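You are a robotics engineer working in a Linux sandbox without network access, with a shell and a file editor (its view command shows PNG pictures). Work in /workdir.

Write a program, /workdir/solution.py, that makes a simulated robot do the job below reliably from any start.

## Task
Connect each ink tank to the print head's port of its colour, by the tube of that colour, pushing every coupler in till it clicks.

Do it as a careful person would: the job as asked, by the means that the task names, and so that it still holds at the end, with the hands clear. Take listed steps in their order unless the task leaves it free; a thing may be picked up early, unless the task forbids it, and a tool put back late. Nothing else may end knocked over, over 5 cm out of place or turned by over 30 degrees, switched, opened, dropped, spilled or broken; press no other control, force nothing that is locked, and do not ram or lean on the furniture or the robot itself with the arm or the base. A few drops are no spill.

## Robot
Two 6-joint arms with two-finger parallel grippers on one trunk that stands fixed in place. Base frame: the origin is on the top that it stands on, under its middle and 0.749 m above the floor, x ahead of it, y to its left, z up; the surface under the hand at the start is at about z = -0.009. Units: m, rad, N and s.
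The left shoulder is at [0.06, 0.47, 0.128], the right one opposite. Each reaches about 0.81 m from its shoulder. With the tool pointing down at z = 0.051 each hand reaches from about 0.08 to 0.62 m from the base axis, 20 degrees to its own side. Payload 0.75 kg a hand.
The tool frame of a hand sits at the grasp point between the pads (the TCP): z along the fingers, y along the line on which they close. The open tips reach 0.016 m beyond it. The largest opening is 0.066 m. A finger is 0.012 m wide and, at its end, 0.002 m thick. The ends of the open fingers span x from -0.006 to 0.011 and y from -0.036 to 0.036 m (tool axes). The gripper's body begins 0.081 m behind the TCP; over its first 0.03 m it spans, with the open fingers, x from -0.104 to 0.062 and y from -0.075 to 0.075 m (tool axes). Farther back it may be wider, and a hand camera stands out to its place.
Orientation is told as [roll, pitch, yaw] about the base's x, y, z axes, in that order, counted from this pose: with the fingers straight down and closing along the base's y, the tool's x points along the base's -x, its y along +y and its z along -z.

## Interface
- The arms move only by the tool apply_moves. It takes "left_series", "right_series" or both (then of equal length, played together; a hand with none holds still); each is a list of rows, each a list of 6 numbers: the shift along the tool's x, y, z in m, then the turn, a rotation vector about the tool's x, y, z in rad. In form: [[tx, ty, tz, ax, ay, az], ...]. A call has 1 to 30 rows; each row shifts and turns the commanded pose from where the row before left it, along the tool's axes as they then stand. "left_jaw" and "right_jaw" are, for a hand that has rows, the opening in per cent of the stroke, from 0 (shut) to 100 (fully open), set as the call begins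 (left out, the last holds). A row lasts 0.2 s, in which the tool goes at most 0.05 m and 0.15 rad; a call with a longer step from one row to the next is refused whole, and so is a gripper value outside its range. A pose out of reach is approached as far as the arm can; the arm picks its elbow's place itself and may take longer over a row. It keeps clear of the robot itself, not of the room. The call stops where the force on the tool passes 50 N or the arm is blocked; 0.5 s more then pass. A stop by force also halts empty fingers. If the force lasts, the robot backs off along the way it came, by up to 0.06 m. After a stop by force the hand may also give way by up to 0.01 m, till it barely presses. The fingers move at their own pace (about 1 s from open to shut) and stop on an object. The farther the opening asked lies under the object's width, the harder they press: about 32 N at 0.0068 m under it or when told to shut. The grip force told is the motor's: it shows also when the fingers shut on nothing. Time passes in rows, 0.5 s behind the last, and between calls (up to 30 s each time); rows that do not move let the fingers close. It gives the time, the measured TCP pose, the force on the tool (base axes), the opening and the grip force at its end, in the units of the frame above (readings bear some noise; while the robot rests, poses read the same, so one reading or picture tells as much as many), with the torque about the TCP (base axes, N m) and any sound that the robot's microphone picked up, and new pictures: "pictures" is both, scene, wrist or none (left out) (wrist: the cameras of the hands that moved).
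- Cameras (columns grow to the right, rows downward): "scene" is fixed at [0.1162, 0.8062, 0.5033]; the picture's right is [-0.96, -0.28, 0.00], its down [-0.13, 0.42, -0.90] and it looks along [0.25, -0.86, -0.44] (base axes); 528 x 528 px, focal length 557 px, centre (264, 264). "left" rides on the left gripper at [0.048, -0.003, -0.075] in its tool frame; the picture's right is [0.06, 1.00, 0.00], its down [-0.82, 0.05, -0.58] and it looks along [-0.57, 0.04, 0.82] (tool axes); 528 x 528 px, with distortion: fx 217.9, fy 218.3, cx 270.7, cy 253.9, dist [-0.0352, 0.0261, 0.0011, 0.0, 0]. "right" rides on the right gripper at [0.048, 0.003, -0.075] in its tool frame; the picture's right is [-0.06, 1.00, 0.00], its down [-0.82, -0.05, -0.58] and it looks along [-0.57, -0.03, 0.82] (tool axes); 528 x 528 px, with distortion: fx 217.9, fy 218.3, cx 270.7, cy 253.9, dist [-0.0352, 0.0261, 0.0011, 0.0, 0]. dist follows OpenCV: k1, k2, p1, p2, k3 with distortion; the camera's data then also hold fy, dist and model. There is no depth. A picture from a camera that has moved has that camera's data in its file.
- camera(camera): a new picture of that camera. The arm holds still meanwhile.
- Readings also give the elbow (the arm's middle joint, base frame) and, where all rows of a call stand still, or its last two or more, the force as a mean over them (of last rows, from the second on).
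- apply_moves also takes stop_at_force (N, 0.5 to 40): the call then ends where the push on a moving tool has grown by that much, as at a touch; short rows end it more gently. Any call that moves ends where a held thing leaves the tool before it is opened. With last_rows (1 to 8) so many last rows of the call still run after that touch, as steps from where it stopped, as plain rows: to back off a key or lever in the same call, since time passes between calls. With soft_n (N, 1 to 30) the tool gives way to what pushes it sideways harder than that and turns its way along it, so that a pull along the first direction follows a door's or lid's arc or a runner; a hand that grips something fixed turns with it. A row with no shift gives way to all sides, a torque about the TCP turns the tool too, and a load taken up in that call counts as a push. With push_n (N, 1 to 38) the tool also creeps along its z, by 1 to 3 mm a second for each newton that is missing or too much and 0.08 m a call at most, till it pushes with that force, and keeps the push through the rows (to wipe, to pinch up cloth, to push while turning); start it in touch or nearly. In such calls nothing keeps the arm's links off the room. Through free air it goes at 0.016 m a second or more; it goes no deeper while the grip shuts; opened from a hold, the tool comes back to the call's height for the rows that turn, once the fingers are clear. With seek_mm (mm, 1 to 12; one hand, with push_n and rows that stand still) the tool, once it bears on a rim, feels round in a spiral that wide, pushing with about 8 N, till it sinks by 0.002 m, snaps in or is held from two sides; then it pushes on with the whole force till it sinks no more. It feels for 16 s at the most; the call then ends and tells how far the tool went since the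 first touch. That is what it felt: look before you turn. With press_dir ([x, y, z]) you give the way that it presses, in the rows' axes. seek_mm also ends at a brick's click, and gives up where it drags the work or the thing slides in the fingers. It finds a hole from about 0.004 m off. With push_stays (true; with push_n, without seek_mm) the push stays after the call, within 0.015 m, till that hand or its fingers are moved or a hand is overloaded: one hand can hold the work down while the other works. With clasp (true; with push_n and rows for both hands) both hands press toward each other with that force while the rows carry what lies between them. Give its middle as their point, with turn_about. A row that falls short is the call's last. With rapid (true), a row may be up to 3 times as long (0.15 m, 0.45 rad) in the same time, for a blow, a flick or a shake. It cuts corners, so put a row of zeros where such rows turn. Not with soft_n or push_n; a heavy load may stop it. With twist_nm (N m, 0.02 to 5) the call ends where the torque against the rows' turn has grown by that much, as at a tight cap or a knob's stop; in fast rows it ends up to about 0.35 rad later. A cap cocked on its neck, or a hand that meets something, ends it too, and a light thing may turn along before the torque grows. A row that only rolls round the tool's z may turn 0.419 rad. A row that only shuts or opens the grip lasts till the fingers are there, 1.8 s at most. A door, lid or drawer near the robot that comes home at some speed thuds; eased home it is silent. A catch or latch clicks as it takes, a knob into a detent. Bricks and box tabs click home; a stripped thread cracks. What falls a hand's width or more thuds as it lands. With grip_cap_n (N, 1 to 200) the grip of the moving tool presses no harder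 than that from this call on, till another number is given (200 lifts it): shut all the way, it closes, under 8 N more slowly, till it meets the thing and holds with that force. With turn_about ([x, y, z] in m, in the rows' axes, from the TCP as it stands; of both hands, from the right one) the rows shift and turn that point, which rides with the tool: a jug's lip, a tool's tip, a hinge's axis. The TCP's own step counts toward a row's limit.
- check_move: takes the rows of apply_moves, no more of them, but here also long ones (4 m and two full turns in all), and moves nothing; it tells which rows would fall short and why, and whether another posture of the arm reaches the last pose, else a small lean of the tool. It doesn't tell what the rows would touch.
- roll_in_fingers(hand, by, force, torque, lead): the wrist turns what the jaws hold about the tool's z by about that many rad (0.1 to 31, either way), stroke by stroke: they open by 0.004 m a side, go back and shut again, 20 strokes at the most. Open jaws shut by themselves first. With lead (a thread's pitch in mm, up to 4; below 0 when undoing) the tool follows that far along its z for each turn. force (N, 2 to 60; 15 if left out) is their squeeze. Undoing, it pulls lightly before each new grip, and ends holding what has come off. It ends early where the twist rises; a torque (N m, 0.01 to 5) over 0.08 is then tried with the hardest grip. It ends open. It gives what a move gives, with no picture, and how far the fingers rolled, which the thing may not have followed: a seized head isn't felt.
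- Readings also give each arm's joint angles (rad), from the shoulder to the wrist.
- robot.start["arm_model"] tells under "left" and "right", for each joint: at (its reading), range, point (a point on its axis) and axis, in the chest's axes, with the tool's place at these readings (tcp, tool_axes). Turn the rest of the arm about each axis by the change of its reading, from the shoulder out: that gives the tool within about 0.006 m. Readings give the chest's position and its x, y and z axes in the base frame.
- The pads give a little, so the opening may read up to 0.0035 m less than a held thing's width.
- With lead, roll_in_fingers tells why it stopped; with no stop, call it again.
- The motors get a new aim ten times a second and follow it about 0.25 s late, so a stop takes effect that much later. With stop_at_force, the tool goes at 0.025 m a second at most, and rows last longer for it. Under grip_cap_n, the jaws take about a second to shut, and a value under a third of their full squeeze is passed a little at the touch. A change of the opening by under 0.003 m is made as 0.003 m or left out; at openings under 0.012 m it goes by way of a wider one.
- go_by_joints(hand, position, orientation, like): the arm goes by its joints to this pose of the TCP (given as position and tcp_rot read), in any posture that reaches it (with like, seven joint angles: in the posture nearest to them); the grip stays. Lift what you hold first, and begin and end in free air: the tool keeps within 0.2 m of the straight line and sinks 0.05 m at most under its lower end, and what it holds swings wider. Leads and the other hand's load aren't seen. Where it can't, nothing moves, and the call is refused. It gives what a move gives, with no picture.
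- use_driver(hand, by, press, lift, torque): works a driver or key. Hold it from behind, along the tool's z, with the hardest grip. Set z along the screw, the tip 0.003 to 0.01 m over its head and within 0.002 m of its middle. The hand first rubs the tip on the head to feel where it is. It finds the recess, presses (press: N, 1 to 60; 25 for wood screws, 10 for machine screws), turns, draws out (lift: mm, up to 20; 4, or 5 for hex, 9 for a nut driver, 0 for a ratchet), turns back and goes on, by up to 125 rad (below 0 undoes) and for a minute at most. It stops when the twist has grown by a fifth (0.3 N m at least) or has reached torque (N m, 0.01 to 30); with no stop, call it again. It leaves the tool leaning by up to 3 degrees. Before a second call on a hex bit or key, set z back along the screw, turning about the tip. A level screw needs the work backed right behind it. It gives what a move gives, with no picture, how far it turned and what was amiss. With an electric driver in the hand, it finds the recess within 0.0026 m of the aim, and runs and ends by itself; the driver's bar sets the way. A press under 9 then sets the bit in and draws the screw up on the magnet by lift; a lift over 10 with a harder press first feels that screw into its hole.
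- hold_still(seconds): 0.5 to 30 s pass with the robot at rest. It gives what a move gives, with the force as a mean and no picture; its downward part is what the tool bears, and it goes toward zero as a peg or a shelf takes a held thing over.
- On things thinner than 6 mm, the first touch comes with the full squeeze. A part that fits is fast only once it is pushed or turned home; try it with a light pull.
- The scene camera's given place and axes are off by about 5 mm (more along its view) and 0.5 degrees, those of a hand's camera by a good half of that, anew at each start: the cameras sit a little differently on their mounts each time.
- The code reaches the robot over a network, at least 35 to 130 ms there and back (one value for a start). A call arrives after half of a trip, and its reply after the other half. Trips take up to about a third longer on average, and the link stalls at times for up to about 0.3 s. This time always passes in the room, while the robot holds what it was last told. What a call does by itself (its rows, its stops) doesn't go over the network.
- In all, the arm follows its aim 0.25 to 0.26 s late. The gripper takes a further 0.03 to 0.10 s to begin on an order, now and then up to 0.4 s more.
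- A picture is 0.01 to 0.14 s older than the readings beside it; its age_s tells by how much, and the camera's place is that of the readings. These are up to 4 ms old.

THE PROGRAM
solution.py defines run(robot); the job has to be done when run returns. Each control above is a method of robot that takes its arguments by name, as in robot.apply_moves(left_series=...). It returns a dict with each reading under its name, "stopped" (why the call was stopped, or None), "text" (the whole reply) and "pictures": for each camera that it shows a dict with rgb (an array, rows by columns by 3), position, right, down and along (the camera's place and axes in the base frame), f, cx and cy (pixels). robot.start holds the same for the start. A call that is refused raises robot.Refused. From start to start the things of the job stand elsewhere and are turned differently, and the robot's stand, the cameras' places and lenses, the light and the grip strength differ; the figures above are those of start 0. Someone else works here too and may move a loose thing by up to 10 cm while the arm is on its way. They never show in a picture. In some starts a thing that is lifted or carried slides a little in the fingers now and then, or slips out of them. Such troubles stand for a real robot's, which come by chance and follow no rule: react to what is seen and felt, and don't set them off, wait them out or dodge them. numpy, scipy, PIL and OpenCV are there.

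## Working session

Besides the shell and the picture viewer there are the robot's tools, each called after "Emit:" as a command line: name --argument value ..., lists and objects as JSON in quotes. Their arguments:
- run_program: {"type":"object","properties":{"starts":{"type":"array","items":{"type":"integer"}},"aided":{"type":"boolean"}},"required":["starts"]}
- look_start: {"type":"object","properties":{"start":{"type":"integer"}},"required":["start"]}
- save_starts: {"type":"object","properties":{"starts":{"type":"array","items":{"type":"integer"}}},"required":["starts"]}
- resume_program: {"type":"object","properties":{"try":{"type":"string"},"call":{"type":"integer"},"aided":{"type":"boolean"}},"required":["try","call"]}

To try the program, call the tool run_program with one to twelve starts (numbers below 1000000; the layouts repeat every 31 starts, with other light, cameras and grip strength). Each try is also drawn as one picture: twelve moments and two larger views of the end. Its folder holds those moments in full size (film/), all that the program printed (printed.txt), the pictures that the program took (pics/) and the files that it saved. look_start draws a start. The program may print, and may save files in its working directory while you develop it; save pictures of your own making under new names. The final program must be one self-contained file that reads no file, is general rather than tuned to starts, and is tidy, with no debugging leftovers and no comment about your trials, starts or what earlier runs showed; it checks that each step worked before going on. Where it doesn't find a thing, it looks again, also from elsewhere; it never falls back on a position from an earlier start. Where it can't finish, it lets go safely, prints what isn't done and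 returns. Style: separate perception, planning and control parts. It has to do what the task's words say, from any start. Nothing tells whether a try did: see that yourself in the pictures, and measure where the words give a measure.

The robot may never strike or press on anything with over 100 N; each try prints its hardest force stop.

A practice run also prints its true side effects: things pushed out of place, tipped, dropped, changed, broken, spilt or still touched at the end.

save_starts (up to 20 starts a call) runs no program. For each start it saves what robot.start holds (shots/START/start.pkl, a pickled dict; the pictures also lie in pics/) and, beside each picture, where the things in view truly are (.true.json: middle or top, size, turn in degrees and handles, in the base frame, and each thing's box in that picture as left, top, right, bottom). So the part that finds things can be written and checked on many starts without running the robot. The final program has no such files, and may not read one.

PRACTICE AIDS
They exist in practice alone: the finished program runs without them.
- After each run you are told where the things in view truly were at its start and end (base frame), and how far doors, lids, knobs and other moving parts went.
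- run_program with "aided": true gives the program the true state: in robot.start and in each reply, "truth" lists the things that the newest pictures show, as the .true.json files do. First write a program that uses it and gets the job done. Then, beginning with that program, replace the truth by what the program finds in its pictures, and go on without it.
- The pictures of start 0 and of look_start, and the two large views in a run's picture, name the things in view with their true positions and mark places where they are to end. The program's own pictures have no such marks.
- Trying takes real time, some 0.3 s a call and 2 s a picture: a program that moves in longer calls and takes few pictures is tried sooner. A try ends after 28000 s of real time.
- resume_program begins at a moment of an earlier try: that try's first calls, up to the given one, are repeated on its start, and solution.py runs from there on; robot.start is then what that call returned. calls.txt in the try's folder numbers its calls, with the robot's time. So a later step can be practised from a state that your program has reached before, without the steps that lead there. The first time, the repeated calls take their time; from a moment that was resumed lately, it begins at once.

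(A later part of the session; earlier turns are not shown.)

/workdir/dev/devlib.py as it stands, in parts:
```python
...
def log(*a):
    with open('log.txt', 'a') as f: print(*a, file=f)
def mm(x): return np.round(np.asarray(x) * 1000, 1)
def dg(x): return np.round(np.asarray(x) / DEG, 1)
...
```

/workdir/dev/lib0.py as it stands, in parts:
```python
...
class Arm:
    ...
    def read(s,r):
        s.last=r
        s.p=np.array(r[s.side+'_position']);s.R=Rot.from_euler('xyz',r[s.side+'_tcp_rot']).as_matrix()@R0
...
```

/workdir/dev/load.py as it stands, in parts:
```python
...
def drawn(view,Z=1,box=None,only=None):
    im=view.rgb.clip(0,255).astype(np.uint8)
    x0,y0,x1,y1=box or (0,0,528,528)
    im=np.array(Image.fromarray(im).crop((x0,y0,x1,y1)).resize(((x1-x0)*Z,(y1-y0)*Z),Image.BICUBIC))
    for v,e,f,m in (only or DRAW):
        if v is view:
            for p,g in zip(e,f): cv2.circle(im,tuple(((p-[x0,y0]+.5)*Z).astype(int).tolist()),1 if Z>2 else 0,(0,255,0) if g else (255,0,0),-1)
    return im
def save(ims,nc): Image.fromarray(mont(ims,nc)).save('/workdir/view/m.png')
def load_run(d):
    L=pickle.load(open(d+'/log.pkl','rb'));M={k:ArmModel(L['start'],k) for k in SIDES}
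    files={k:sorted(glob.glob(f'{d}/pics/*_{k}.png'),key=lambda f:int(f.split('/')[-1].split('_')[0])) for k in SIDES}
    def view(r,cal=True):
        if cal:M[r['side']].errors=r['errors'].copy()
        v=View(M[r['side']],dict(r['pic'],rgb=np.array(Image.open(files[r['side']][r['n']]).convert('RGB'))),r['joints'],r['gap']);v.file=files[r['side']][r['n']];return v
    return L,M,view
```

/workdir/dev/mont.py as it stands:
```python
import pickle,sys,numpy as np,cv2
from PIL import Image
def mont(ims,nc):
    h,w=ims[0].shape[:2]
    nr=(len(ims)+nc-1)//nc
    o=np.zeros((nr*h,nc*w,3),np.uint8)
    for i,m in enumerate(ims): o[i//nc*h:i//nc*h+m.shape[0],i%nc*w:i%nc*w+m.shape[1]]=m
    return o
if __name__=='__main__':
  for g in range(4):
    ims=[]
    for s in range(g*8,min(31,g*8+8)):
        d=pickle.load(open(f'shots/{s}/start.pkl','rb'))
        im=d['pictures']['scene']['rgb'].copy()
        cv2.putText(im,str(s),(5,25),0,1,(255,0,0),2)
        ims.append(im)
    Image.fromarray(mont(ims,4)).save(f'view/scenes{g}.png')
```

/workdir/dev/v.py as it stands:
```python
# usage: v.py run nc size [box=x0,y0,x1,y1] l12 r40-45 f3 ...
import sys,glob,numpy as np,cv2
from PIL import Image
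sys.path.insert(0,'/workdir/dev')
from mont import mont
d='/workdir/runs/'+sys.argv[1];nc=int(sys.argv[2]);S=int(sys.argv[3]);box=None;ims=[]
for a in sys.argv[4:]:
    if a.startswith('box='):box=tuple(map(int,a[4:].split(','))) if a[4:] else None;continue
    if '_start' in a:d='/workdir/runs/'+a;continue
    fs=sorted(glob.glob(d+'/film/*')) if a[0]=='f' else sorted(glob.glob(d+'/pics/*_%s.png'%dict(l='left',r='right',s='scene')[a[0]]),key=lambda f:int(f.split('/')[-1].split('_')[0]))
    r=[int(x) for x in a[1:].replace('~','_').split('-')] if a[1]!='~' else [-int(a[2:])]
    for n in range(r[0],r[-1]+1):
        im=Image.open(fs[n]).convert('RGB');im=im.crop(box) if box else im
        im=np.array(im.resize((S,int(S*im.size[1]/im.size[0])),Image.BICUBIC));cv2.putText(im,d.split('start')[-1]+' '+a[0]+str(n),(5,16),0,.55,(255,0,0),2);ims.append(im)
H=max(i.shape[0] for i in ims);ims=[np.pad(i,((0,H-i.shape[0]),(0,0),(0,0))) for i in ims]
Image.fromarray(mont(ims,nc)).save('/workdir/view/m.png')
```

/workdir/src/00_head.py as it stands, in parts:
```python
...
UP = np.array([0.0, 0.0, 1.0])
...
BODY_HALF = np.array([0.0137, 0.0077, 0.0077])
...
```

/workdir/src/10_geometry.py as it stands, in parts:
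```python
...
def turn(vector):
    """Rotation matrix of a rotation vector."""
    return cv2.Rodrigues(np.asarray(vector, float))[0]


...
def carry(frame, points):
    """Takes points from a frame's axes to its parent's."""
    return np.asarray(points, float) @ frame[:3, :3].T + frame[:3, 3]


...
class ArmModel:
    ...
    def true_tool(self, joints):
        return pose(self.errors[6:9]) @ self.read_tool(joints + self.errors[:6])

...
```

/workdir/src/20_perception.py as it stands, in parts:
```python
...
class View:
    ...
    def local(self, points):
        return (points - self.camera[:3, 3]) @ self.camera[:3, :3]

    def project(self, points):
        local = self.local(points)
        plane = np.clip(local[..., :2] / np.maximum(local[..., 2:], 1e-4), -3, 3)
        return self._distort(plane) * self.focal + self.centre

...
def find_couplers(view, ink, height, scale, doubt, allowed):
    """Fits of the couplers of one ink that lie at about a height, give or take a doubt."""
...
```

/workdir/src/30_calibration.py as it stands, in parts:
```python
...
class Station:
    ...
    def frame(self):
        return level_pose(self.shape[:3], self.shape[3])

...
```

```bash
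cd /workdir && cat > dev/b.py <<'E'
# print blocks of a log: b.py run idx [idx...]   (-p keeps presses)
import sys,re
T=open('/workdir/runs/%s/log.txt'%sys.argv[1]).read().split('\n== ')
for a in sys.argv[2:]:
    if a=='-p':continue
    if '_start' in a:T=open('/workdir/runs/%s/log.txt'%a).read().split('\n== ');continue
    b=T[int(a)]
    b=re.sub(r' ?\(the readings are from after the stop\)|; the commanded pose is now the measured one|np.float64|array','',b)
    print('==',a,'\n'.join(re.sub(' +',' ',l)[:170] for l in b.split('\n') if ('-p' in sys.argv or 'press' not in l) and 'every row' not in l))
E
python dev/b.py 014_start5 10 11 15 -p; python dev/b.py 014_start4 7 -p; python dev/b.py 014_start3 6 8 014_start0 2 8 9 014_start20 8
```

```text
== 10 ('right', 'yellow') t 433 views 36 21
 saw rm(111,-264,0,-54|0.31) ry(206,-230,0,-90|1.18)
 grip 20.0 0.0 False clear 86.9
 saw ry(207,-229,0,-90|1.27)
 down [-0.6 -0.3 -0.2] [-0.2 0.3 0.1] [0.1 0.7 2.7]
 gap -0.3 22.1
 held [ 2.3 0.2 -2.8] [ 0.6 -1.3 -0.1] 1.00 0.35
 held [ 2.9 0.2 -3.1] [ 0.8 -2.4 -0.3] 1.00 0.25
 disc [ 0. -0.2 0.1] [-0. -0. 0.] 17 1.00 0.15 -1.9
 touch [-6. 1.1 0.4] [ 0.7 -1.3 -0.1]
 press 7 [ 2.9 -2.4 -0.4] [-0.6 -0.2 0.4] [17. 6. 1.] 2
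 press 10 [ 7.4 -1. 0.6] [-0.4 -1.1 1.2] [19. -0. 3.] 2
 press 13 [13.3 -0.3 2.3] [-1. -2. 1.4] [24. 2. 3.] 2
 press 16 [20.3 0.3 4.5] [-1.8 -3.4 1.9] [28. 10. 4.] 2
 ! 479.1 right plug ['stopped in row 4 (right hand): the arm was blocked (hand on something outside)']
 press 19 [21.9 0.5 4.5] [-2.5 -3.4 1.5] [-2. -4. -0.] 2
 press 0 [21.6 0. 2.3] [-0.5 -0.3 0.4] [-2. -5. -6.] 2
 press -1 [21.6 -0. 2.4] [-0.1 -0.4 0.4] [-7. -8. -1.] 2
 press -3 [9.6 4. 0.2] [-0.1 0.9 0.8] [-4. -8. -1.] 2
 press -5 [-13. 11.8 -6. ] [-0.1 2.2 1.1] [-3. -6. 1.] 2
 held [-5.5 0.2 -6.6] [ 0. 6.8 -0.2] 0.52 0.38
 set down (([ 231.4, -230.1, 2.6]), (-80.0))
== 11 ('right', 'yellow') t 494 views 36 26
 saw rm(112,-263,0,-49|0.74) ry(228,-215,0,-75|1.09)
 grip 20.0 0.0 False clear 68.7
 saw ry(228,-215,0,-75|1.27)
 down [ 0.2 -0.6 1.2] [-0.1 0.2 0.2] [0.9 1.8 2.4]
 gap -0.3 21.9
 held [ 2.4 0.2 -2.8] [ 0.5 -1.2 -0.5] 1.00 0.39
 held [ 3.1 0.2 -3.3] [ 0.4 -1.8 -0.5] 1.00 0.26
 disc [-0. -0.2 -0. ] [ 0. 0. -0.] 15 1.00 0.20 -2.1
 touch [-6.6 0.2 0.2] [0.6 0.8 0.6]
 press 7 [ 8.5 -0.9 -0.1] [-0.7 -0.7 0.1] [15. 6. 4.] 2
 press 10 [10.6 -0.5 -0.2] [-1. -0.9 0.8] [24. 7. 2.] 2
 press 13 [15.4 -0.1 1. ] [-1.2 -2. 1.2] [23. 3. 3.] 2
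 press 16 [22.6 0.4 2.8] [-1.7 -2.9 1.5] [27. 6. 5.] 2
 ! 538.1 right plug ['stopped in row 4 (right hand): the arm was blocked (hand on something outside)']
 press 19 [23.1 0.6 2.5] [-2.2 -2.9 1.2] [-2. -4. -2.] 2
 press 0 [22.7 0.2 0.9] [-0.6 -0.5 0.4] [ 0. -1. -4.] 2
 press -1 [22.6 0.2 0.9] [ 0.1 -0.5 0.4] [-4. -2. 1.] 2
 press -3 [21.8 0.2 0.7] [ 0.1 -0.4 0.2] [-11. -8. -1.] 2
 press -5 [-1.2 8.8 -2.1] [0.5 1.9 1.1] [-1. -0. 2.] 2
 held [-7.3 0.3 -5.5] [-0. 5.5 -0.7] 0.84 0.39
 disc [ 0. -0.3 0.1] [-0. -0. 0.] 30 1.00 0.16 -2.6
 touch [-6.3 0.1 2.8] [ 1. -0.8 -0.4]
 press 7 [ 4.5 -2.1 -0.3] [-0.5 -0.2 0.1] [18. 1. -2.] 2
 press 10 [13.4 -3.9 2.4] [-0.7 -1.9 0.4] [22. 3. -7.] 2
 press 13 [13.3 -3.8 2.2] [-1.4 -1.5 0.9] [34. 12. -1.] 2
 press 16 [13.3 -3.9 2.3] [-1.5 -1.7 1. ] [36. 12. -2.] 2
 press 19 [13.3 -3.8 2.4] [-2.2 -2.4 1.4] [41. 15. 1.] 2
 ! 559.0 right plug ['stopped in row 3 (right hand): the arm was blocked (hand on something outside)']
 press 22 [12.8 -3.6 1.7] [-2.6 -2.7 1.6] [ 1. -1. 0.] 2
 press 0 [12.7 -3.7 -3.7] [-0.8 -0.4 0.2] [-3. -8. 0.] 2
 press -1 [ 7.9 -4.4 -9.1] [-0.8 0.3 0.1] [-4. -8. 1.] 2
 press -3 [ -5.1 -2.4 -17.5] [-0.9 0.8 0.6] [-4. -9. 1.] 2
 held [-10.7 -0. -4.8] [-0.3 34.5 0.5] 0.66 0.58
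 set down (([ 253. , -215.6, 2.6]), (-60.0))
== 15 ('right', 'yellow') t 647 views 45 32
 saw ry(243,-200,0,-60|1.18)
 grip 20.0 0.0 False clear 58.6
 saw ry(242,-199,0,-61|1.27)
 down [ 0.1 0.1 -0. ] [ 0.1 0.1 -0. ] [-0.3 2.1 1.9]
 gap -0.3 22.1
 held [ 2.4 0.2 -2.7] [ 0.9 -1.3 0.1] 0.98 0.34
 held [ 2.8 0.2 -3. ] [ 0.5 -1.8 0.1] 1.00 0.28
 disc [ 0. -0.3 0.3] [-0. -0. 0.] 17 1.00 0.10 -2.8
 touch [-4.7 0. 0.9] [ 0.4 -0.1 0. ]
 press 7 [ 3.2 -1.8 -0.3] [-0.5 0.1 -0.2] [16. 1. -0.] 2
 press 10 [ 6.9 -2.2 1.6] [-0.9 -0.9 0.7] [23. 5. -1.] 2
 press 13 [16.3 -2.1 7.7] [-1.1 -2.5 1.1] [23. 3. -2.] 2
 press 16 [23.7 -3.6 12.2] [-1.4 -2.7 0.6] [36. 11. -1.] 2
 press 19 [23.7 -3.4 12.1] [-2.1 -2.5 1.1] [40. 11. 2.] 2
 ! 689.1 right plug ['stopped in row 1 (right hand): the arm was blocked (hand on something outside)']
 press 22 [23.6 -3.1 11.8] [-2.1 -2.6 1.1] [-1. -5. -0.] 2
 press 0 [22.4 -3.7 6.4] [-0.6 -0. -0. ] [-3. -7. -0.] 2
 press -1 [16.6 -4.9 -2.3] [-0.9 0.4 0.1] [ -5. -11. 1.] 2
 press -3 [ 2.6 -2.3 -12.5] [-0.6 1.3 0.7] [-1. -3. 2.] 2
 held [-11.1 0.3 6.4] [-0.4 7.2 -0.2] 0.50 0.55
 set down (([ 243.4, -175.1, 2.6]), (-60.0))
== 7 ('left', 'magenta') t 390 views 25 26
 saw lm(178,337,0,97|1.09)
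 grip 20.0 0.0 False clear 36.3
 saw lm(179,336,0,96|1.15)
 down [ 0.7 0.5 -1. ] [-0. 0.2 -0. ] [ 0.5 -1.7 3.5]
 gap -0.5 33.1
 held [-1. 0.1 0.7] [-0.4 -1.6 1.2] 0.86 0.54
 held [-1.2 -0.1 1.2] [-0.4 -2.3 0.3] 0.86 0.42
 disc [-0. 0.3 0.1] [0. 0. 0.] 17 1.00 0.07 -0.9
 touch [-6.5 0.6 -0.3] [-0.7 -0.8 0.2]
 press 7 [-0.5 -0.8 0.2] [ 0. 0.4 -0.2] [25. -3. -5.] 3
 press 0.0 [-0.4 -0.6 0.3] [0.3 0.1 0. ] [ 1. 1. -5.] 3
 held [-1.3 -0.2 1.1] [-0.4 -2.2 -0.1] 0.83 0.39
 disc [-0. 0.2 -0.2] [-0. -0. -0.] 14 1.00 0.07 -1.7
 touch [-4.8 0.9 0.3] [-0.9 -0.5 -0.8]
 press 7 [-0.1 -0.5 0. ] [ 0.1 0.1 -0. ] [23. -4. -6.] 3
 press 0.0 [-0.2 -0.3 0. ] [ 0. -0.1 0.1] [-1. 0. -4.] 3
 held [-1.4 -0.2 1.2] [-0.3 -2.3 -0.2] 0.88 0.40
 disc [-0. 0.2 0.2] [0. 0. 0.] 16 1.00 0.10 -2.7
 touch [-5.5 0.3 -0.2] [ 0.9 -2.1 -0.5]
 press 7 [ 5.7 -2.5 0.1] [ 0.6 -0.1 -0.5] [10. -0. 3.] 3
 press 10 [ 8.2 -2.6 -0. ] [ 0.8 0.2 -0.4] [23. -2. 1.] 3
 press 13 [12.6 -2.6 -0.2] [ 0.8 -0. -0.4] [30. 0. 1.] 4
 press 0.0 [12.5 -2.4 -0.3] [ 0.4 0.1 -0.2] [-2. 1. -2.] 4
== 6 ('right', 'cyan') t 341 views 25 21
 saw rc(195,-50,0,-91|1.12) rm(105,-190,0,-91|1.17)
 grip 20.0 0.0 False clear 75.6
 saw rc(195,-50,2,-93|1.27)
 down [-0.1 -0.5 -0.1] [0.1 0. 0.3] [0.7 2.6 3. ]
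 gap -0.2 23.7
 held [-0.2 -0.2 0.1] [ 0.4 -0.5 -0.1] 0.98 0.44
 held [-1. -0.1 -0.8] [-0.3 5.1 -0.6] 0.93 0.30
 disc [-0. -0.3 -0.1] [-0. -0. 0.] 14 1.00 0.08 1.5
 touch [-6.2 0.1 -0.5] [-1.4 -0.1 -1.8]
 ! 386.1 right plug ['stopped in row 4 (right hand): the arm was blocked']
 held [-0.5 -0.1 0. ] [ 0.4 0.5 -1. ] 1.00 0.34
 disc [ 0. -0.1 0.3] [0. 0. 0.] 14 1.00 0.07 3.0
 touch [-6.3 0.5 0.1] [-3.1 0.5 -0.1]
== 8 ('left', 'magenta') t 445 views 25 30
 saw lm(51,273,0,98|1.16)
 grip 20.0 18.0 False clear 66.5
 saw lm(51,273,0,97|1.25)
 down [ 0.9 -0.4 -0.6] [ 0.1 -0.4 0. ] [ 0.9 -0.9 3.8]
 gap 2.5 24.0
 down [ 0.7 -1. 0.5] [0.1 0.2 0.2] [ 0.8 -5.4 -3.4]
 gap 0.8 24.2
 held [ 1.4 0.2 -1. ] [-2.4 -1.4 2.5] 0.52 0.51
 set down (([101.9, 273.5, 1.5]), (40.0))
== 2 ('left', 'yellow') t 176 views 13 17
 saw lb(276,249,0,50|1.04) lc(378,342,0,52|1.17) ly(383,301,0,113|1.17)
 grip 20.0 0.0 False clear 5.3
 saw ly(383,300,0,114|1.24)
 down [ 0.6 -2. -0.7] [ 0.2 -0.1 -0.3] [ 1.7 -1.6 3. ]
 gap -0.4 32.2
 held [-0.6 0.2 0.6] [-0.7 -1. -0.1] 0.98 0.27
 held [-0.1 0.1 -0.2] [-0.3 -4.5 0.1] 0.93 0.28
 disc [ 0. 0.1 -0.1] [-0. 0. -0.] 15 1.00 0.07 0.0
 touch [-6.8 0.7 0.4] [ 0.3 -0.9 -1.2]
 held [-0.1 0.1 0.1] [-0.2 -5.7 0. ] 0.98 0.29
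 disc [ 0. -0. -0.5] [-0. -0. -0.] 23 1.00 0.08 0.3
 touch [-5. 0. -0.1] [ 0.1 -0.9 0.5]
== 8 ('right', 'magenta') t 455 views 30 25
 saw rm(128,-81,0,-117|1.10)
 grip 20.0 -26.0 False clear 75.3
 saw rm(128,-84,0,-117|1.14)
 down [ 1. -0.6 -4.4] [0. 0.5 0. ] [-2.2 -5.8 1.7]
 gap -11.5 32.3
== 9 ('right', 'magenta') t 488 views 30 27
 saw rm(134,-85,0,-114|1.02)
 grip 20.0 -26.0 False clear 81.6
 saw rm(135,-84,0,-115|1.08)
 down [ 0.6 -0.9 0.3] [-0. -0.2 -0. ] [0.1 0.5 1.8]
 gap 2.6 31.7
 down [0.4 2. 4.6] [-0.2 -0.5 0.5] [ 1.7 6.5 -4.4]
 gap 0.8 31.8
 held [ 1.5 0.8 -0.4] [ 2.1 -2.3 -1.5] 0.53 0.52
 set down (([184.5, -85.3, 1.2]), (-60.0))
== 8 ('right', 'magenta') t 442 views 29 25
 saw rm(157,-188,0,-97|0.90)
 grip 20.0 -10.0 False clear 109.7
 saw rm(155,-193,0,-97|1.20)
 down [-1.3 -0.3 -2.3] [-0.2 0.1 0.1] [ 1.2 1.7 12.4]
 gap -0.2 26.1
 held [-1.5 -0.2 3. ] [ 0.3 -4. -1. ] 0.79 0.48
 held [-2.4 0. 4.8] [ 0.9 -6.5 -0.8] 0.90 0.36
 disc [-0. -0.2 0.4] [ 0. -0. -0.] 15 1.00 0.07 -2.2
 touch [-4.8 -1.3 0.1] [-0.8 0.8 -1.3]
 held [-2.6 -0. 4. ] [ 0.5 -3.9 -0.7] 0.97 0.38
 disc [-0.2 -0.3 0.7] [ 0. 0. -0.] 27 1.00 0.42 -3.1
 touch [-6.6 0.2 0.3] [ 1. -0.4 -0.4]
 seat cyan [-2.2 0.3 -0.1] [ 1.8 -1.5 2.1] 0.93 0.45 55
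 seat black [-1.4 -0.1 0.1] [ 0.3 0.8 -1.3] 0.64 0.19 37
 seat magenta [ 0.6 -0.9 -0.4] [ 6.8 -0.3 2.5] 0.76 0.37 45
 seat yellow [-3.2 1. 0.5] [ 3.5 -0.7 5. ] 0.70 0.44 42
 seat cyan [-2.4 -0.8 0.4] [-6.8 -0.7 -0.2] 0.78 0.39 46
 seat yellow [-2.6 -0.3 0. ] [-4.3 -1.4 -1.4] 0.98 0.47 58
 seat magenta [-3.5 1.1 0.5] [ 9.5 -0.9 5.7] 0.65 0.45 39
 seat black [-2. -0. -0.] [-0.3 -1.1 -0.6] 0.54 0.31 32
```

```bash
cd /workdir && python dev/b.py 014_start5 4 8 16 -p | grep -v "saw\|down\|disc"; python - <<'E'
exec(open('dev/load.py').read())
L,M,view=load_run('runs/014_start5')
for r in L['rec']:
    if r['kind']=='move' and (470<r['t']<484 or 529<r['t']<540):
        print(r['t'],r['gap'],r['force'],[(t['centre'],t['yaw'],t['tilt']) for t in r['truth'] if t['name']=='yellow coupler' and t['centre'][1]<0.1])
E
python dev/v.py 014_start5 4 400 box=170,130,370,330 r24-26 r30-31 r16 r20 r21
```

```text
== 4 ('right', 'cyan') t 212 views 24 13
 grip 20.0 -26.0 False clear 24.4
 gap 2.5 22.1
 gap -0.3 21.9
 held [ 0.4 -0.2 2.4] [-1.5 -1.6 -0.7] 0.86 0.33
 held [0.2 0. 1.6] [-1.3 1.4 -0.4] 0.81 0.33
 touch [-5.1 1.2 1.3] [-0.1 -0.9 -1.3]
 press 7 [ 7.3 -0.8 0.2] [-0.3 -0.9 0.8] [14. 5. 2.] 0
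 press 10 [12.8 -0.6 1.1] [-0.8 -1.4 1.1] [21. 4. 1.] 0
 press 13 [20.1 -1.1 2.9] [-0.4 -1.6 0.8] [29. 4. 1.] 1
 press 0.0 [19.9 -1. 2. ] [ 0. -0.2 0.5] [-1. -1. 1.] 1
== 8 ('right', 'black') t 348 views 33 17
 grip 20.0 0.0 False clear 75.5
 gap -0.3 21.6
 held [ 1.8 0.2 -2.5] [ 0.1 -0.7 -0.2] 0.69 0.29
 held [ 2.1 0.3 -2.8] [ 0.2 -1. -0.2] 0.71 0.36
 touch [-5.7 -0.9 -0.1] [0.4 1. 0.3]
 press 7 [6.9 0. 0.4] [-0.7 -0.7 0.5] [13. 3. 3.] 1
 press 10 [11.7 0.1 0.4] [-0.8 -1.1 0.9] [19. 2. 2.] 1
 press 13 [17.9 0.3 1.2] [-0.7 -1.6 1. ] [23. 1. 4.] 2
 press 0.0 [18.7 0.3 1. ] [-0.1 -0.5 0.4] [-1. -1. -2.] 2
== 16 ('right', 'magenta') t 703 views 45 37
 grip 20.0 0.0 False clear 84.6
 gap -0.3 21.6
 held [ 0.2 0.2 -1.3] [-0.6 -1.7 0.5] 0.78 0.40
 held [ 0.3 0.4 -1.3] [ 0.6 -5. 0.3] 0.97 0.28
 touch [-6.1 0.4 -0.5] [ 1. -0.6 -0.6]
 press 7 [ 8.4 -0.7 0.2] [-0.5 -0.7 0.6] [12. 3. 2.] 2
 press 10 [13.5 -0.3 0.5] [-0.9 -0.9 0.9] [23. 3. 3.] 3
 press 0.0 [13.6 -0.3 0.3] [-0.5 -0.4 0.4] [ 1. -0. -3.] 3
471.3 0.0139 [-4.3 -9.8 -0.8] [([0.327, 0.012, 0.041], 11.0, 87)]
473.2 0.0139 [-17.1  -6.2  -1.5] [([0.329, 0.011, 0.041], 31.0, 88)]
474.6 0.014 [-19.2  -0.2  -2.8] [([0.333, 0.012, 0.041], 8.0, 84)]
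476.0 0.0139 [-24.3  -2.4  -3.4] [([0.335, 0.012, 0.041], 14.0, 82)]
477.6 0.0139 [-27.5 -10.9  -4.5] [([0.335, 0.013, 0.041], 14.0, 82)]
479.1 0.0139 [2.3 4.3 0.3] [([0.335, 0.013, 0.041], 18.0, 82)]
479.9 0.0139 [1.7 4.9 6.2] [([0.334, 0.013, 0.041], 14.0, 84)]
481.1 0.0139 [7.  8.5 0.7] [([0.334, 0.013, 0.041], 12.0, 84)]
482.3 0.0139 [3.5 8.3 0.9] [([0.322, 0.016, 0.039], 14.0, 85)]
483.5 0.0139 [ 2.7  5.9 -0.7] [([0.299, 0.023, 0.034], 11.0, 84)]
530.5 0.0139 [-3.9 -9.3 -1.2] [([0.326, 0.014, 0.042], 17.0, 88)]
532.3 0.0139 [-14.5  -6.3  -4.3] [([0.334, 0.013, 0.041], 13.0, 85)]
533.7 0.0139 [-23.4  -7.3  -2.3] [([0.335, 0.013, 0.04], 22.0, 86)]
535.1 0.0139 [-22.8  -3.   -2.5] [([0.336, 0.013, 0.04], 27.0, 86)]
536.5 0.0139 [-27.1  -6.3  -5.4] [([0.337, 0.013, 0.04], 44.0, 87)]
538.1 0.0139 [1.6 4.1 1.6] [([0.337, 0.013, 0.039], 53.0, 87)]
538.9 0.0139 [-0.1  1.2  3.7] [([0.337, 0.013, 0.039], 57.0, 89)]
```

View /workdir/view/m.png

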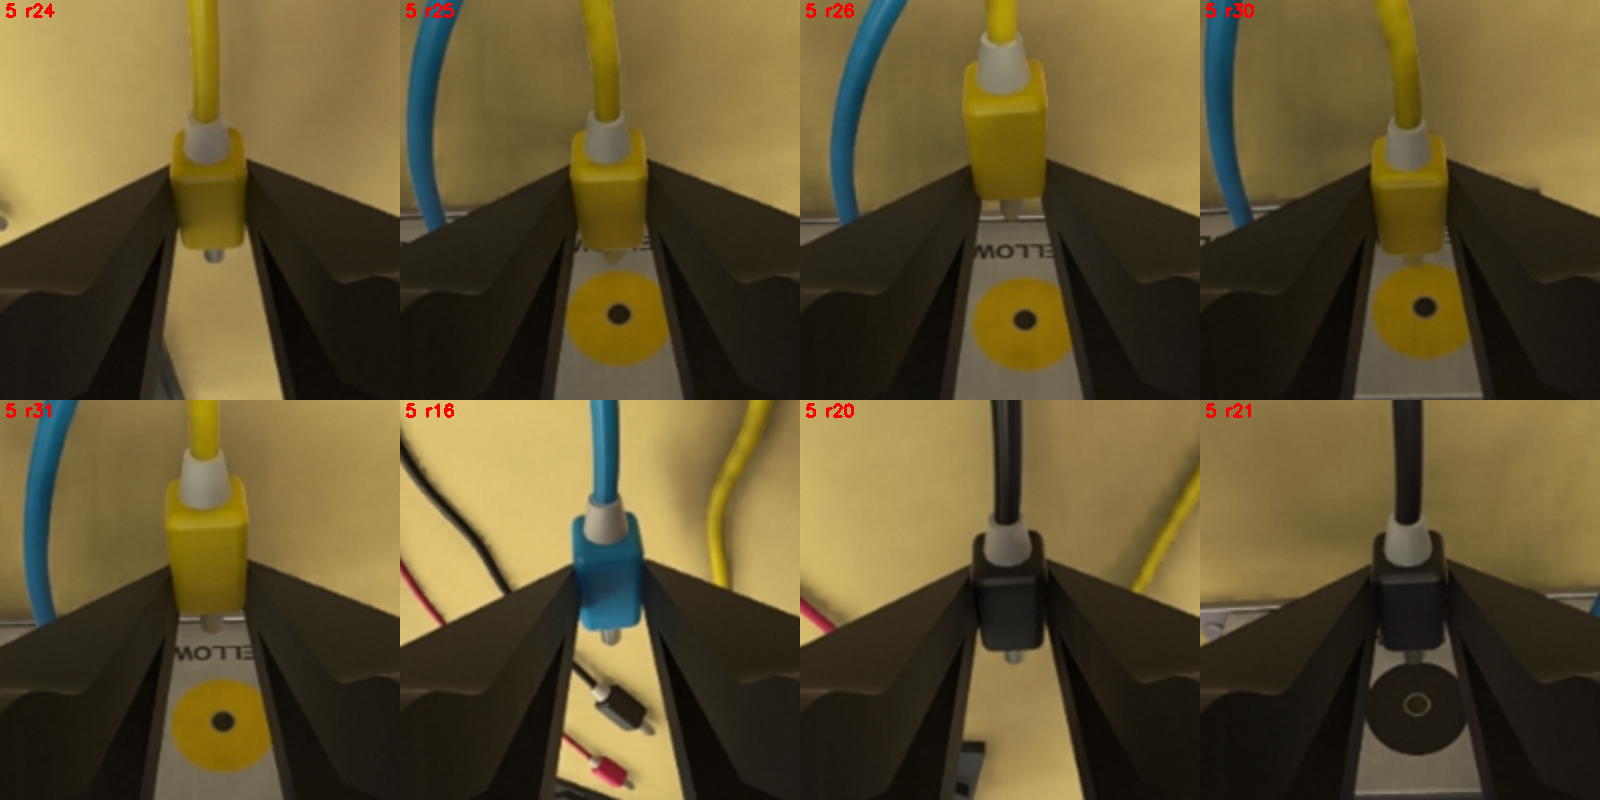

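```bash
cd /workdir && cat > dev/t6.py <<'E'
exec(open('dev/load.py').read())
ims=[]
for d,side in (('014_start5','right'),('014_start4','left')):
    L,M,view=load_run('runs/'+d)
    R=[r for r in L['rec'] if r['kind']=='view' and r['side']==side]
    r=[r for r in R if r['tag']=='find'][0]
    v=view(r);print(d,side,dg(r['errors'][:6]),mm(r['errors'][6:12]),dg(r['errors'][12:]),r['gap'],v.focal)
    Z=8
    for sg in (-1,1):
        P=v.project(carry(v.tool,[[0.009,sg*v.gap/2,0.016],[-0.002,sg*v.gap/2,0.016]]))
        c=P.mean(0).round().astype(int);box=(c[0]-24,c[1]-24,c[0]+24,c[1]+24)
        im=drawn(v,Z,box)
        for p in P: cv2.circle(im,tuple(((p-box[:2]+.5)*Z).astype(int).tolist()),3,(255,0,0),-1)
        ims.append(im)
for r in [r for r in R if r['tag']=='plug'][-4:]:
    v=view(r);ims.append(drawn(v,3,(205,175,333,303)))
for r in L['rec']:
    if r['kind']=='move' and r['side']=='left' and r['tag']=='plug' and r['t']>400:
        print(r['t'],r['force'],mm(M['left'].true_tool(r['joints'])[:3,3]),[(t['centre'],t['yaw'],t['tilt']) for t in r['truth'] if t['name']=='magenta coupler' and t['centre'][1]>0.1])
save(ims,4)
E
python dev/t6.py
```

```text
014_start5 right [-0.  -0.2 -0.3 -0.7  1.1 -1.9] [ 1.8  1.4 -1.5 -2.  -2.5  2.1] [-0.2 -0.3 -0.3] 0.0659 [217.9 218.3]
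014_start4 left [ 0.4 -0.2  0.1 -0.5 -1.7 -3.4] [-1.7  1.7  0.8 -0.1 -0.2 -4.4] [-0.2  0.2  0.3] 0.0659 [217.9 218.3]
416.3 [ 1.2 -0.5  3.9] [407.2 343.4  52.1] [([0.41, 0.343, 0.037], 178.0, 89)]
417.9 [-6.2  1.2 -0.4] [420.7 341.3  55.2] [([0.423, 0.341, 0.04], -175.0, 88)]
419.1 [-6.2  2.6 -0.7] [424.8 343.1  54.3] [([0.427, 0.343, 0.039], -180.0, 87)]
420.0 [-5.8  2.2  0.9] [426.9 344.1  54.9] [([0.43, 0.344, 0.04], 179.0, 88)]
421.6 [-11.3   2.4   2.3] [432.9 343.   55.5] [([0.435, 0.343, 0.041], 178.0, 87)]
423.3 [-25.1   2.7   5.4] [433.1 342.9  55.6] [([0.436, 0.343, 0.041], 176.0, 87)]
424.7 [-0.6 -0.9  5. ] [433.1 342.9  55.6] [([0.436, 0.343, 0.041], 170.0, 88)]
426.6 [ 6.5 -2.1 -1.5] [410.  344.4  55.1] [([0.412, 0.344, 0.041], 167.0, 88)]
428.1 [-5.5  2.8 -0.1] [419.4 340.8  56.8] [([0.422, 0.34, 0.042], -176.0, 88)]
429.2 [-6.1  2.9 -0.4] [423.7 343.8  54.6] [([0.427, 0.343, 0.04], -176.0, 88)]
430.2 [-5.4  2.6 -0.6] [428.  344.2  55.7] [([0.431, 0.344, 0.041], 164.0, 88)]
431.6 [-10.1   2.4   0.6] [432.1 343.   54.8] [([0.435, 0.342, 0.04], -177.0, 88)]
433.3 [-22.6   3.1   5.9] [432.8 343.   55.5] [([0.436, 0.343, 0.041], 171.0, 88)]
434.7 [1.4 0.  3.7] [432.7 343.1  55.4] [([0.436, 0.342, 0.041], 173.0, 88)]
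436.6 [ 6.1 -2.5 -0.8] [409.3 343.6  54.6] [([0.412, 0.343, 0.04], 175.0, 88)]
438.1 [-6.1  2.2 -0.5] [417.9 343.2  57.4] [([0.421, 0.343, 0.043], 178.0, 88)]
439.2 [-6.5  1.4 -0.7] [423.1 345.6  57.6] [([0.426, 0.345, 0.043], 177.0, 88)]
440.2 [-6.7  2.5 -0.9] [426.5 345.6  56.5] [([0.429, 0.345, 0.042], 176.0, 88)]
441.5 [-7.4  1.7  1.3] [433.1 343.5  56.3] [([0.436, 0.343, 0.041], 178.0, 88)]
443.3 [-9.6  0.  -2.8] [437.8 343.3  56.8] [([0.441, 0.343, 0.042], 153.0, 88)]
444.6 [-23.    1.3  -1.2] [440.4 343.2  56.8] [([0.443, 0.343, 0.042], 151.0, 88)]
446.0 [-30.   -1.1  -0.8] [444.7 343.3  56.5] [([0.447, 0.343, 0.042], 148.0, 88)]
447.9 [ 2.3 -0.9  2.3] [444.6 343.4  56.5] [([0.447, 0.343, 0.042], 158.0, 88)]
448.9 [-0.8  0.3 -1.1] [444.6 343.4  56.5] [([0.447, 0.343, 0.042], 146.0, 89)]
450.9 [-0.4  0.3 -4.8] [439.6 342.7  85.5] [([0.447, 0.343, 0.042], 146.0, 89)]
454.0 [ 0.6 -0.6 -4.2] [297.3 471.2 242.1] [([0.447, 0.343, 0.042], 146.0, 89)]
```

View /workdir/view/m.png

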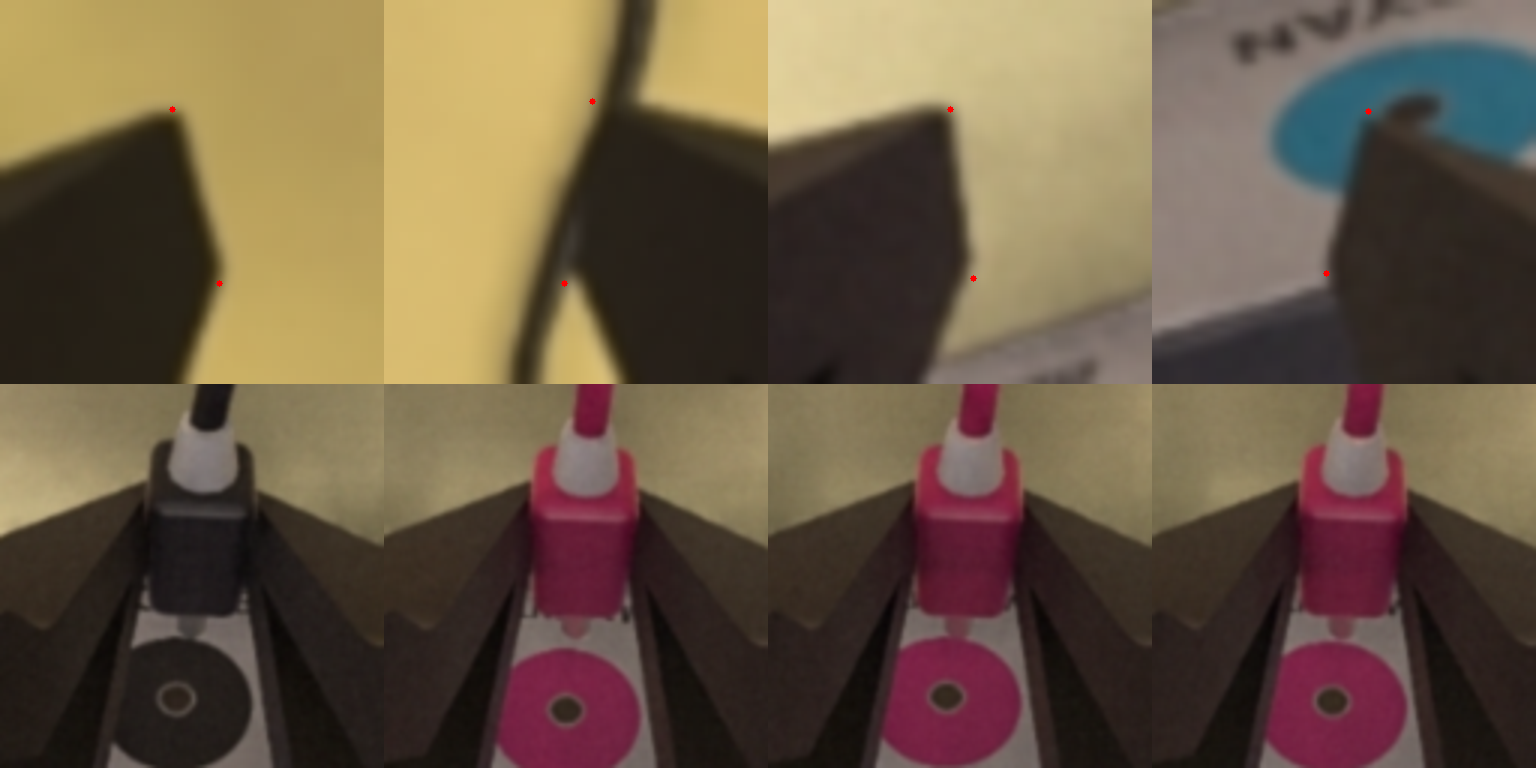

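```bash
cd /workdir && cat > dev/t7.py <<'E'
exec(open('dev/load.py').read())
import re
num=lambda s:np.array([float(x) for x in re.findall(r'-?\d+\.?\d*',s)])
for d in sorted(glob.glob('runs/014_*')):
    L,M,view=load_run(d);rec=L['rec']
    B=open(d+'/log.txt').read().split('\n== ')[1:]
    ts=[float(re.search(r' t (\d+)',b)[1]) for b in B]+[1e9]
    out={'left':[],'right':[]}
    for b,t0,t1 in zip(B,ts,ts[1:]):
        side,ink=re.match(r"\('(\w+)', '(\w+)",b).groups()
        if '    touch' not in b or 'set down' in b:continue
        R=[r for r in rec if t0+1<r['t']<=t1+.5 and r['side']==side and r['tag']=='plug']
        k=[i for i,r in enumerate(R) if r['kind']=='view'][0];M[side].errors=R[k]['errors']
        def tr(r):
            P=M[side].true_tool(r['joints'])[:3,3]
            c=[np.array(t['centre']) for t in r['truth'] if t['name']==ink+' coupler'];return min(c,key=lambda c:np.linalg.norm(c-P))
        off=np.mean([tr(r)-M[side].true_tool(r['joints'])[:3,3] for r in R[k:k+4]],0)
        true=M[side].true_tool(R[k+3]['joints'])[:3,3]+off-tr(R[-1])
        h=L['stations'][0][1][3];true=turn(UP*-h)@true+[.014*L['general'][1],0,0]
        a=num(re.search('touch (.*)',b)[1])[:3];re_=num(re.search('disc (.*)',b)[1])[-1]
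        bel=a+[0,0,.5]+re_*np.array([.85,0,-.53])
        held=num(re.findall('held (.*)',b)[1])
        out[side].append('%s e(%4.1f %4.1f %4.1f) h(%4.1f %4.1f %2.0f)'%(ink[0],*(mm(true)-bel),held[0],held[2],held[4]))
    for s in out:print(d.split('start')[-1].ljust(2),s[0],' | '.join(out[s]))
E
python dev/t7.py
```

```text
0  l y e( 1.9 -0.1 -0.8) h(-0.1 -0.2 -4) | c e( 1.6  0.5 -0.1) h(-1.5  0.5  0) | b e( 0.7  0.2 -0.5) h(-0.6  0.2 -1) | m e( 2.7 -0.5 -0.9) h(-0.1  0.2 -2)
0  r y e( 1.7  0.4  0.5) h(-0.5  0.5 -0) | c e( 1.7 -0.5  0.7) h(-0.9  0.4  2) | b e( 1.5 -0.8 -0.3) h(-0.2 -0.3 -1) | m e( 1.5  0.2 -1.1) h(-0.0 -0.5 -6)
2  l y e( 0.8  0.1  0.3) h(-0.2 -0.3 -0) | c e( 3.0 -0.6 -1.0) h(-0.9  0.3  0) | b e( 1.3  0.1  0.6) h( 1.0 -0.4 -1) | m e( 1.7 -0.3 -0.7) h(-0.6 -0.3 -0)
2  r y e( 0.3  0.2  0.6) h( 0.1  0.9  1) | c e( 1.4 -0.2 -0.4) h(-0.5  0.0  1) | b e( 0.2 -0.3  0.2) h(-1.0  0.8 -0) | m e( 2.4 -0.3 -0.7) h(-2.6  4.7  0)
20 l y e( 2.0 -0.1 -1.0) h(-1.1  0.0 -0) | c e( 2.3  0.0 -1.1) h(-1.0  0.3  0) | b e( 1.5  0.2 -1.0) h(-0.5 -0.2 -1) | m e( 1.7 -0.2 -1.4) h( 0.1 -0.4 -3)
20 r y e( 3.8 -0.6 -1.7) h(-1.0  1.2  0) | c e( 4.5 -0.5 -0.8) h(-2.5  1.0  2) | b e( 2.5 -0.7 -1.3) h(-3.6 -0.7 -2) | m e( 2.5  0.6 -2.7) h(-2.4  4.8 -6)
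3  l y e( 1.2 -0.5  0.7) h( 0.2 -0.3  0) | b e( 1.5  0.4 -0.2) h(-0.4 -0.1 -1) | c e( 2.2 -0.1 -1.4) h( 0.7 -1.3  0) | m e( 3.4 -0.5 -1.2) h( 0.0  0.6 -1)
3  r y e( 0.1  0.1  0.3) h( 0.6 -0.7 -1) | b e( 0.6  0.0  1.3) h(-1.2  0.4  1) | c e( 2.2  0.5  0.9) h(-1.0 -0.8  5) | m e( 2.1 -0.1  0.1) h(-2.5  3.7 -0)
4  l y e( 0.6  0.2  0.4) h( 0.6 -0.5 -0) | c e( 1.7 -0.3 -0.3) h(-0.4 -0.2  1) | b e( 0.6  0.0  0.5) h(-0.0 -0.4 -0) | m e( 3.1  0.8 -2.9) h(-1.2  1.2 -2)
4  r y e( 1.5  0.0  0.4) h(-0.1  0.1 -1) | c e( 3.9  0.1 -1.4) h(-0.7 -0.3  1) | b e( 1.0 -0.3  0.1) h( 1.2  0.4 -1) | m e( 3.3  0.0 -0.5) h(-0.6  1.8 -1)
5  l 
5  r c e( 2.8 -0.6  0.4) h( 0.2  1.6  1) | b e( 0.6  0.0  0.3) h( 2.1 -2.8 -1) | m e( 3.5  0.7 -1.7) h( 0.3 -1.3 -5)
```

```bash
cd /workdir && cat > dev/t8.py <<'E'
exec(open('dev/load.py').read())
import re
num=lambda s:np.array([float(x) for x in re.findall(r'-?\d+\.?\d*',s)])
for d in sorted(glob.glob('runs/014_*')):
    L,M,view=load_run(d);rec=L['rec'];tb,sc=L['general'];H=tb+sc*BODY_HALF[2]
    B=open(d+'/log.txt').read().split('\n== ')[1:]
    ts=[float(re.search(r' t (\d+)',b)[1]) for b in B]+[1e9]
    out={'left':[],'right':[]}
    for b,t0,t1 in zip(B,ts,ts[1:]):
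        side,ink=re.match(r"\('(\w+)', '(\w+)",b).groups()
        if '    held' not in b or len(out[side])>4:continue
        z=[]
        for tg in ('find','hover'):
            r=[r for r in rec if t0<r['t']<=t1 and r['side']==side and r['tag']==tg and r['kind']=='view'][-1]
            v=view(r);F=find_couplers(v,ink,H,sc,0.01,lambda p:p[:,0]>-1)
            f=min(F,key=lambda f:np.linalg.norm(v.local(f.frame[:3,3]))) if F else None
            z.append(1000*(f.frame[2,3]-H) if f else np.nan)
        held=num(re.findall('held (.*)',b)[0])
        out[side].append('%s %4.1f %4.1f h %4.1f'%(ink[0],*z,held[2]))
    for s in out:print(d.split('start')[-1].ljust(2),s[0],' | '.join(out[s]))
E
python dev/t8.py
```

```text
0  l y -1.2  1.7 h  0.6 | c  2.5  2.9 h  0.6 | b -1.1  0.5 h  0.5 | m -3.2  0.9 h -0.8
0  r y -2.3  1.5 h  0.6 | c  0.6  1.7 h  0.6 | b -0.7 -1.1 h -0.0 | m -3.3 -0.8 h -0.4 | m -4.3  0.8 h -0.7
2  l y -1.4 -0.7 h -0.4 | c  2.7  2.4 h  0.1 | b -2.2 -6.2 h  0.0 | m -4.4  0.7 h -0.4
2  r y -5.4 -0.8 h  1.4 | c  2.3  3.1 h  0.3 | b  2.5  0.9 h  1.0 | m -6.2  1.3 h  4.7
20 l y -1.8  0.7 h -0.0 | c -2.9  1.2 h  0.2 | b -0.5  0.3 h  0.2 | m -4.0  0.7 h -1.1
20 r y  0.6  2.8 h  1.3 | c  7.7  3.6 h  0.7 | b  3.6  7.5 h -0.6 | m -5.8  2.0 h  3.0
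3  l y  0.3 -0.6 h -0.1 | b  0.2 -1.2 h  0.2 | c  4.8  4.8 h -1.3 | m -6.1 -0.3 h -1.0 | m -1.1  1.5 h  0.2
3  r y -1.6 -0.7 h -0.3 | b  2.8  0.8 h  1.1 | c  9.3  5.1 h  0.1 | m -5.0  1.8 h  3.3
4  l y -2.2  0.1 h -0.1 | c  8.1  4.8 h -0.2 | b -0.1  0.2 h  0.1 | m -10.7  1.5 h  0.7
4  r y -5.6  0.5 h  0.0 | c 11.7  4.3 h -0.5 | b -1.9 -0.3 h  0.7 | m -14.1 -2.0 h  2.1
5  l c  1.4  1.7 h -0.8 | c -0.5  1.3 h -0.9 | c  0.1  1.6 h -1.7 | y -7.2 -2.2 h  0.5 | b -2.7 -0.1 h -0.0
5  r c  2.3 -0.5 h  2.4 | b -2.4 -2.8 h -2.5 | y -6.3 -4.0 h -2.8 | y  4.1 -3.4 h -2.8 | y -6.4 -3.7 h -2.7
```

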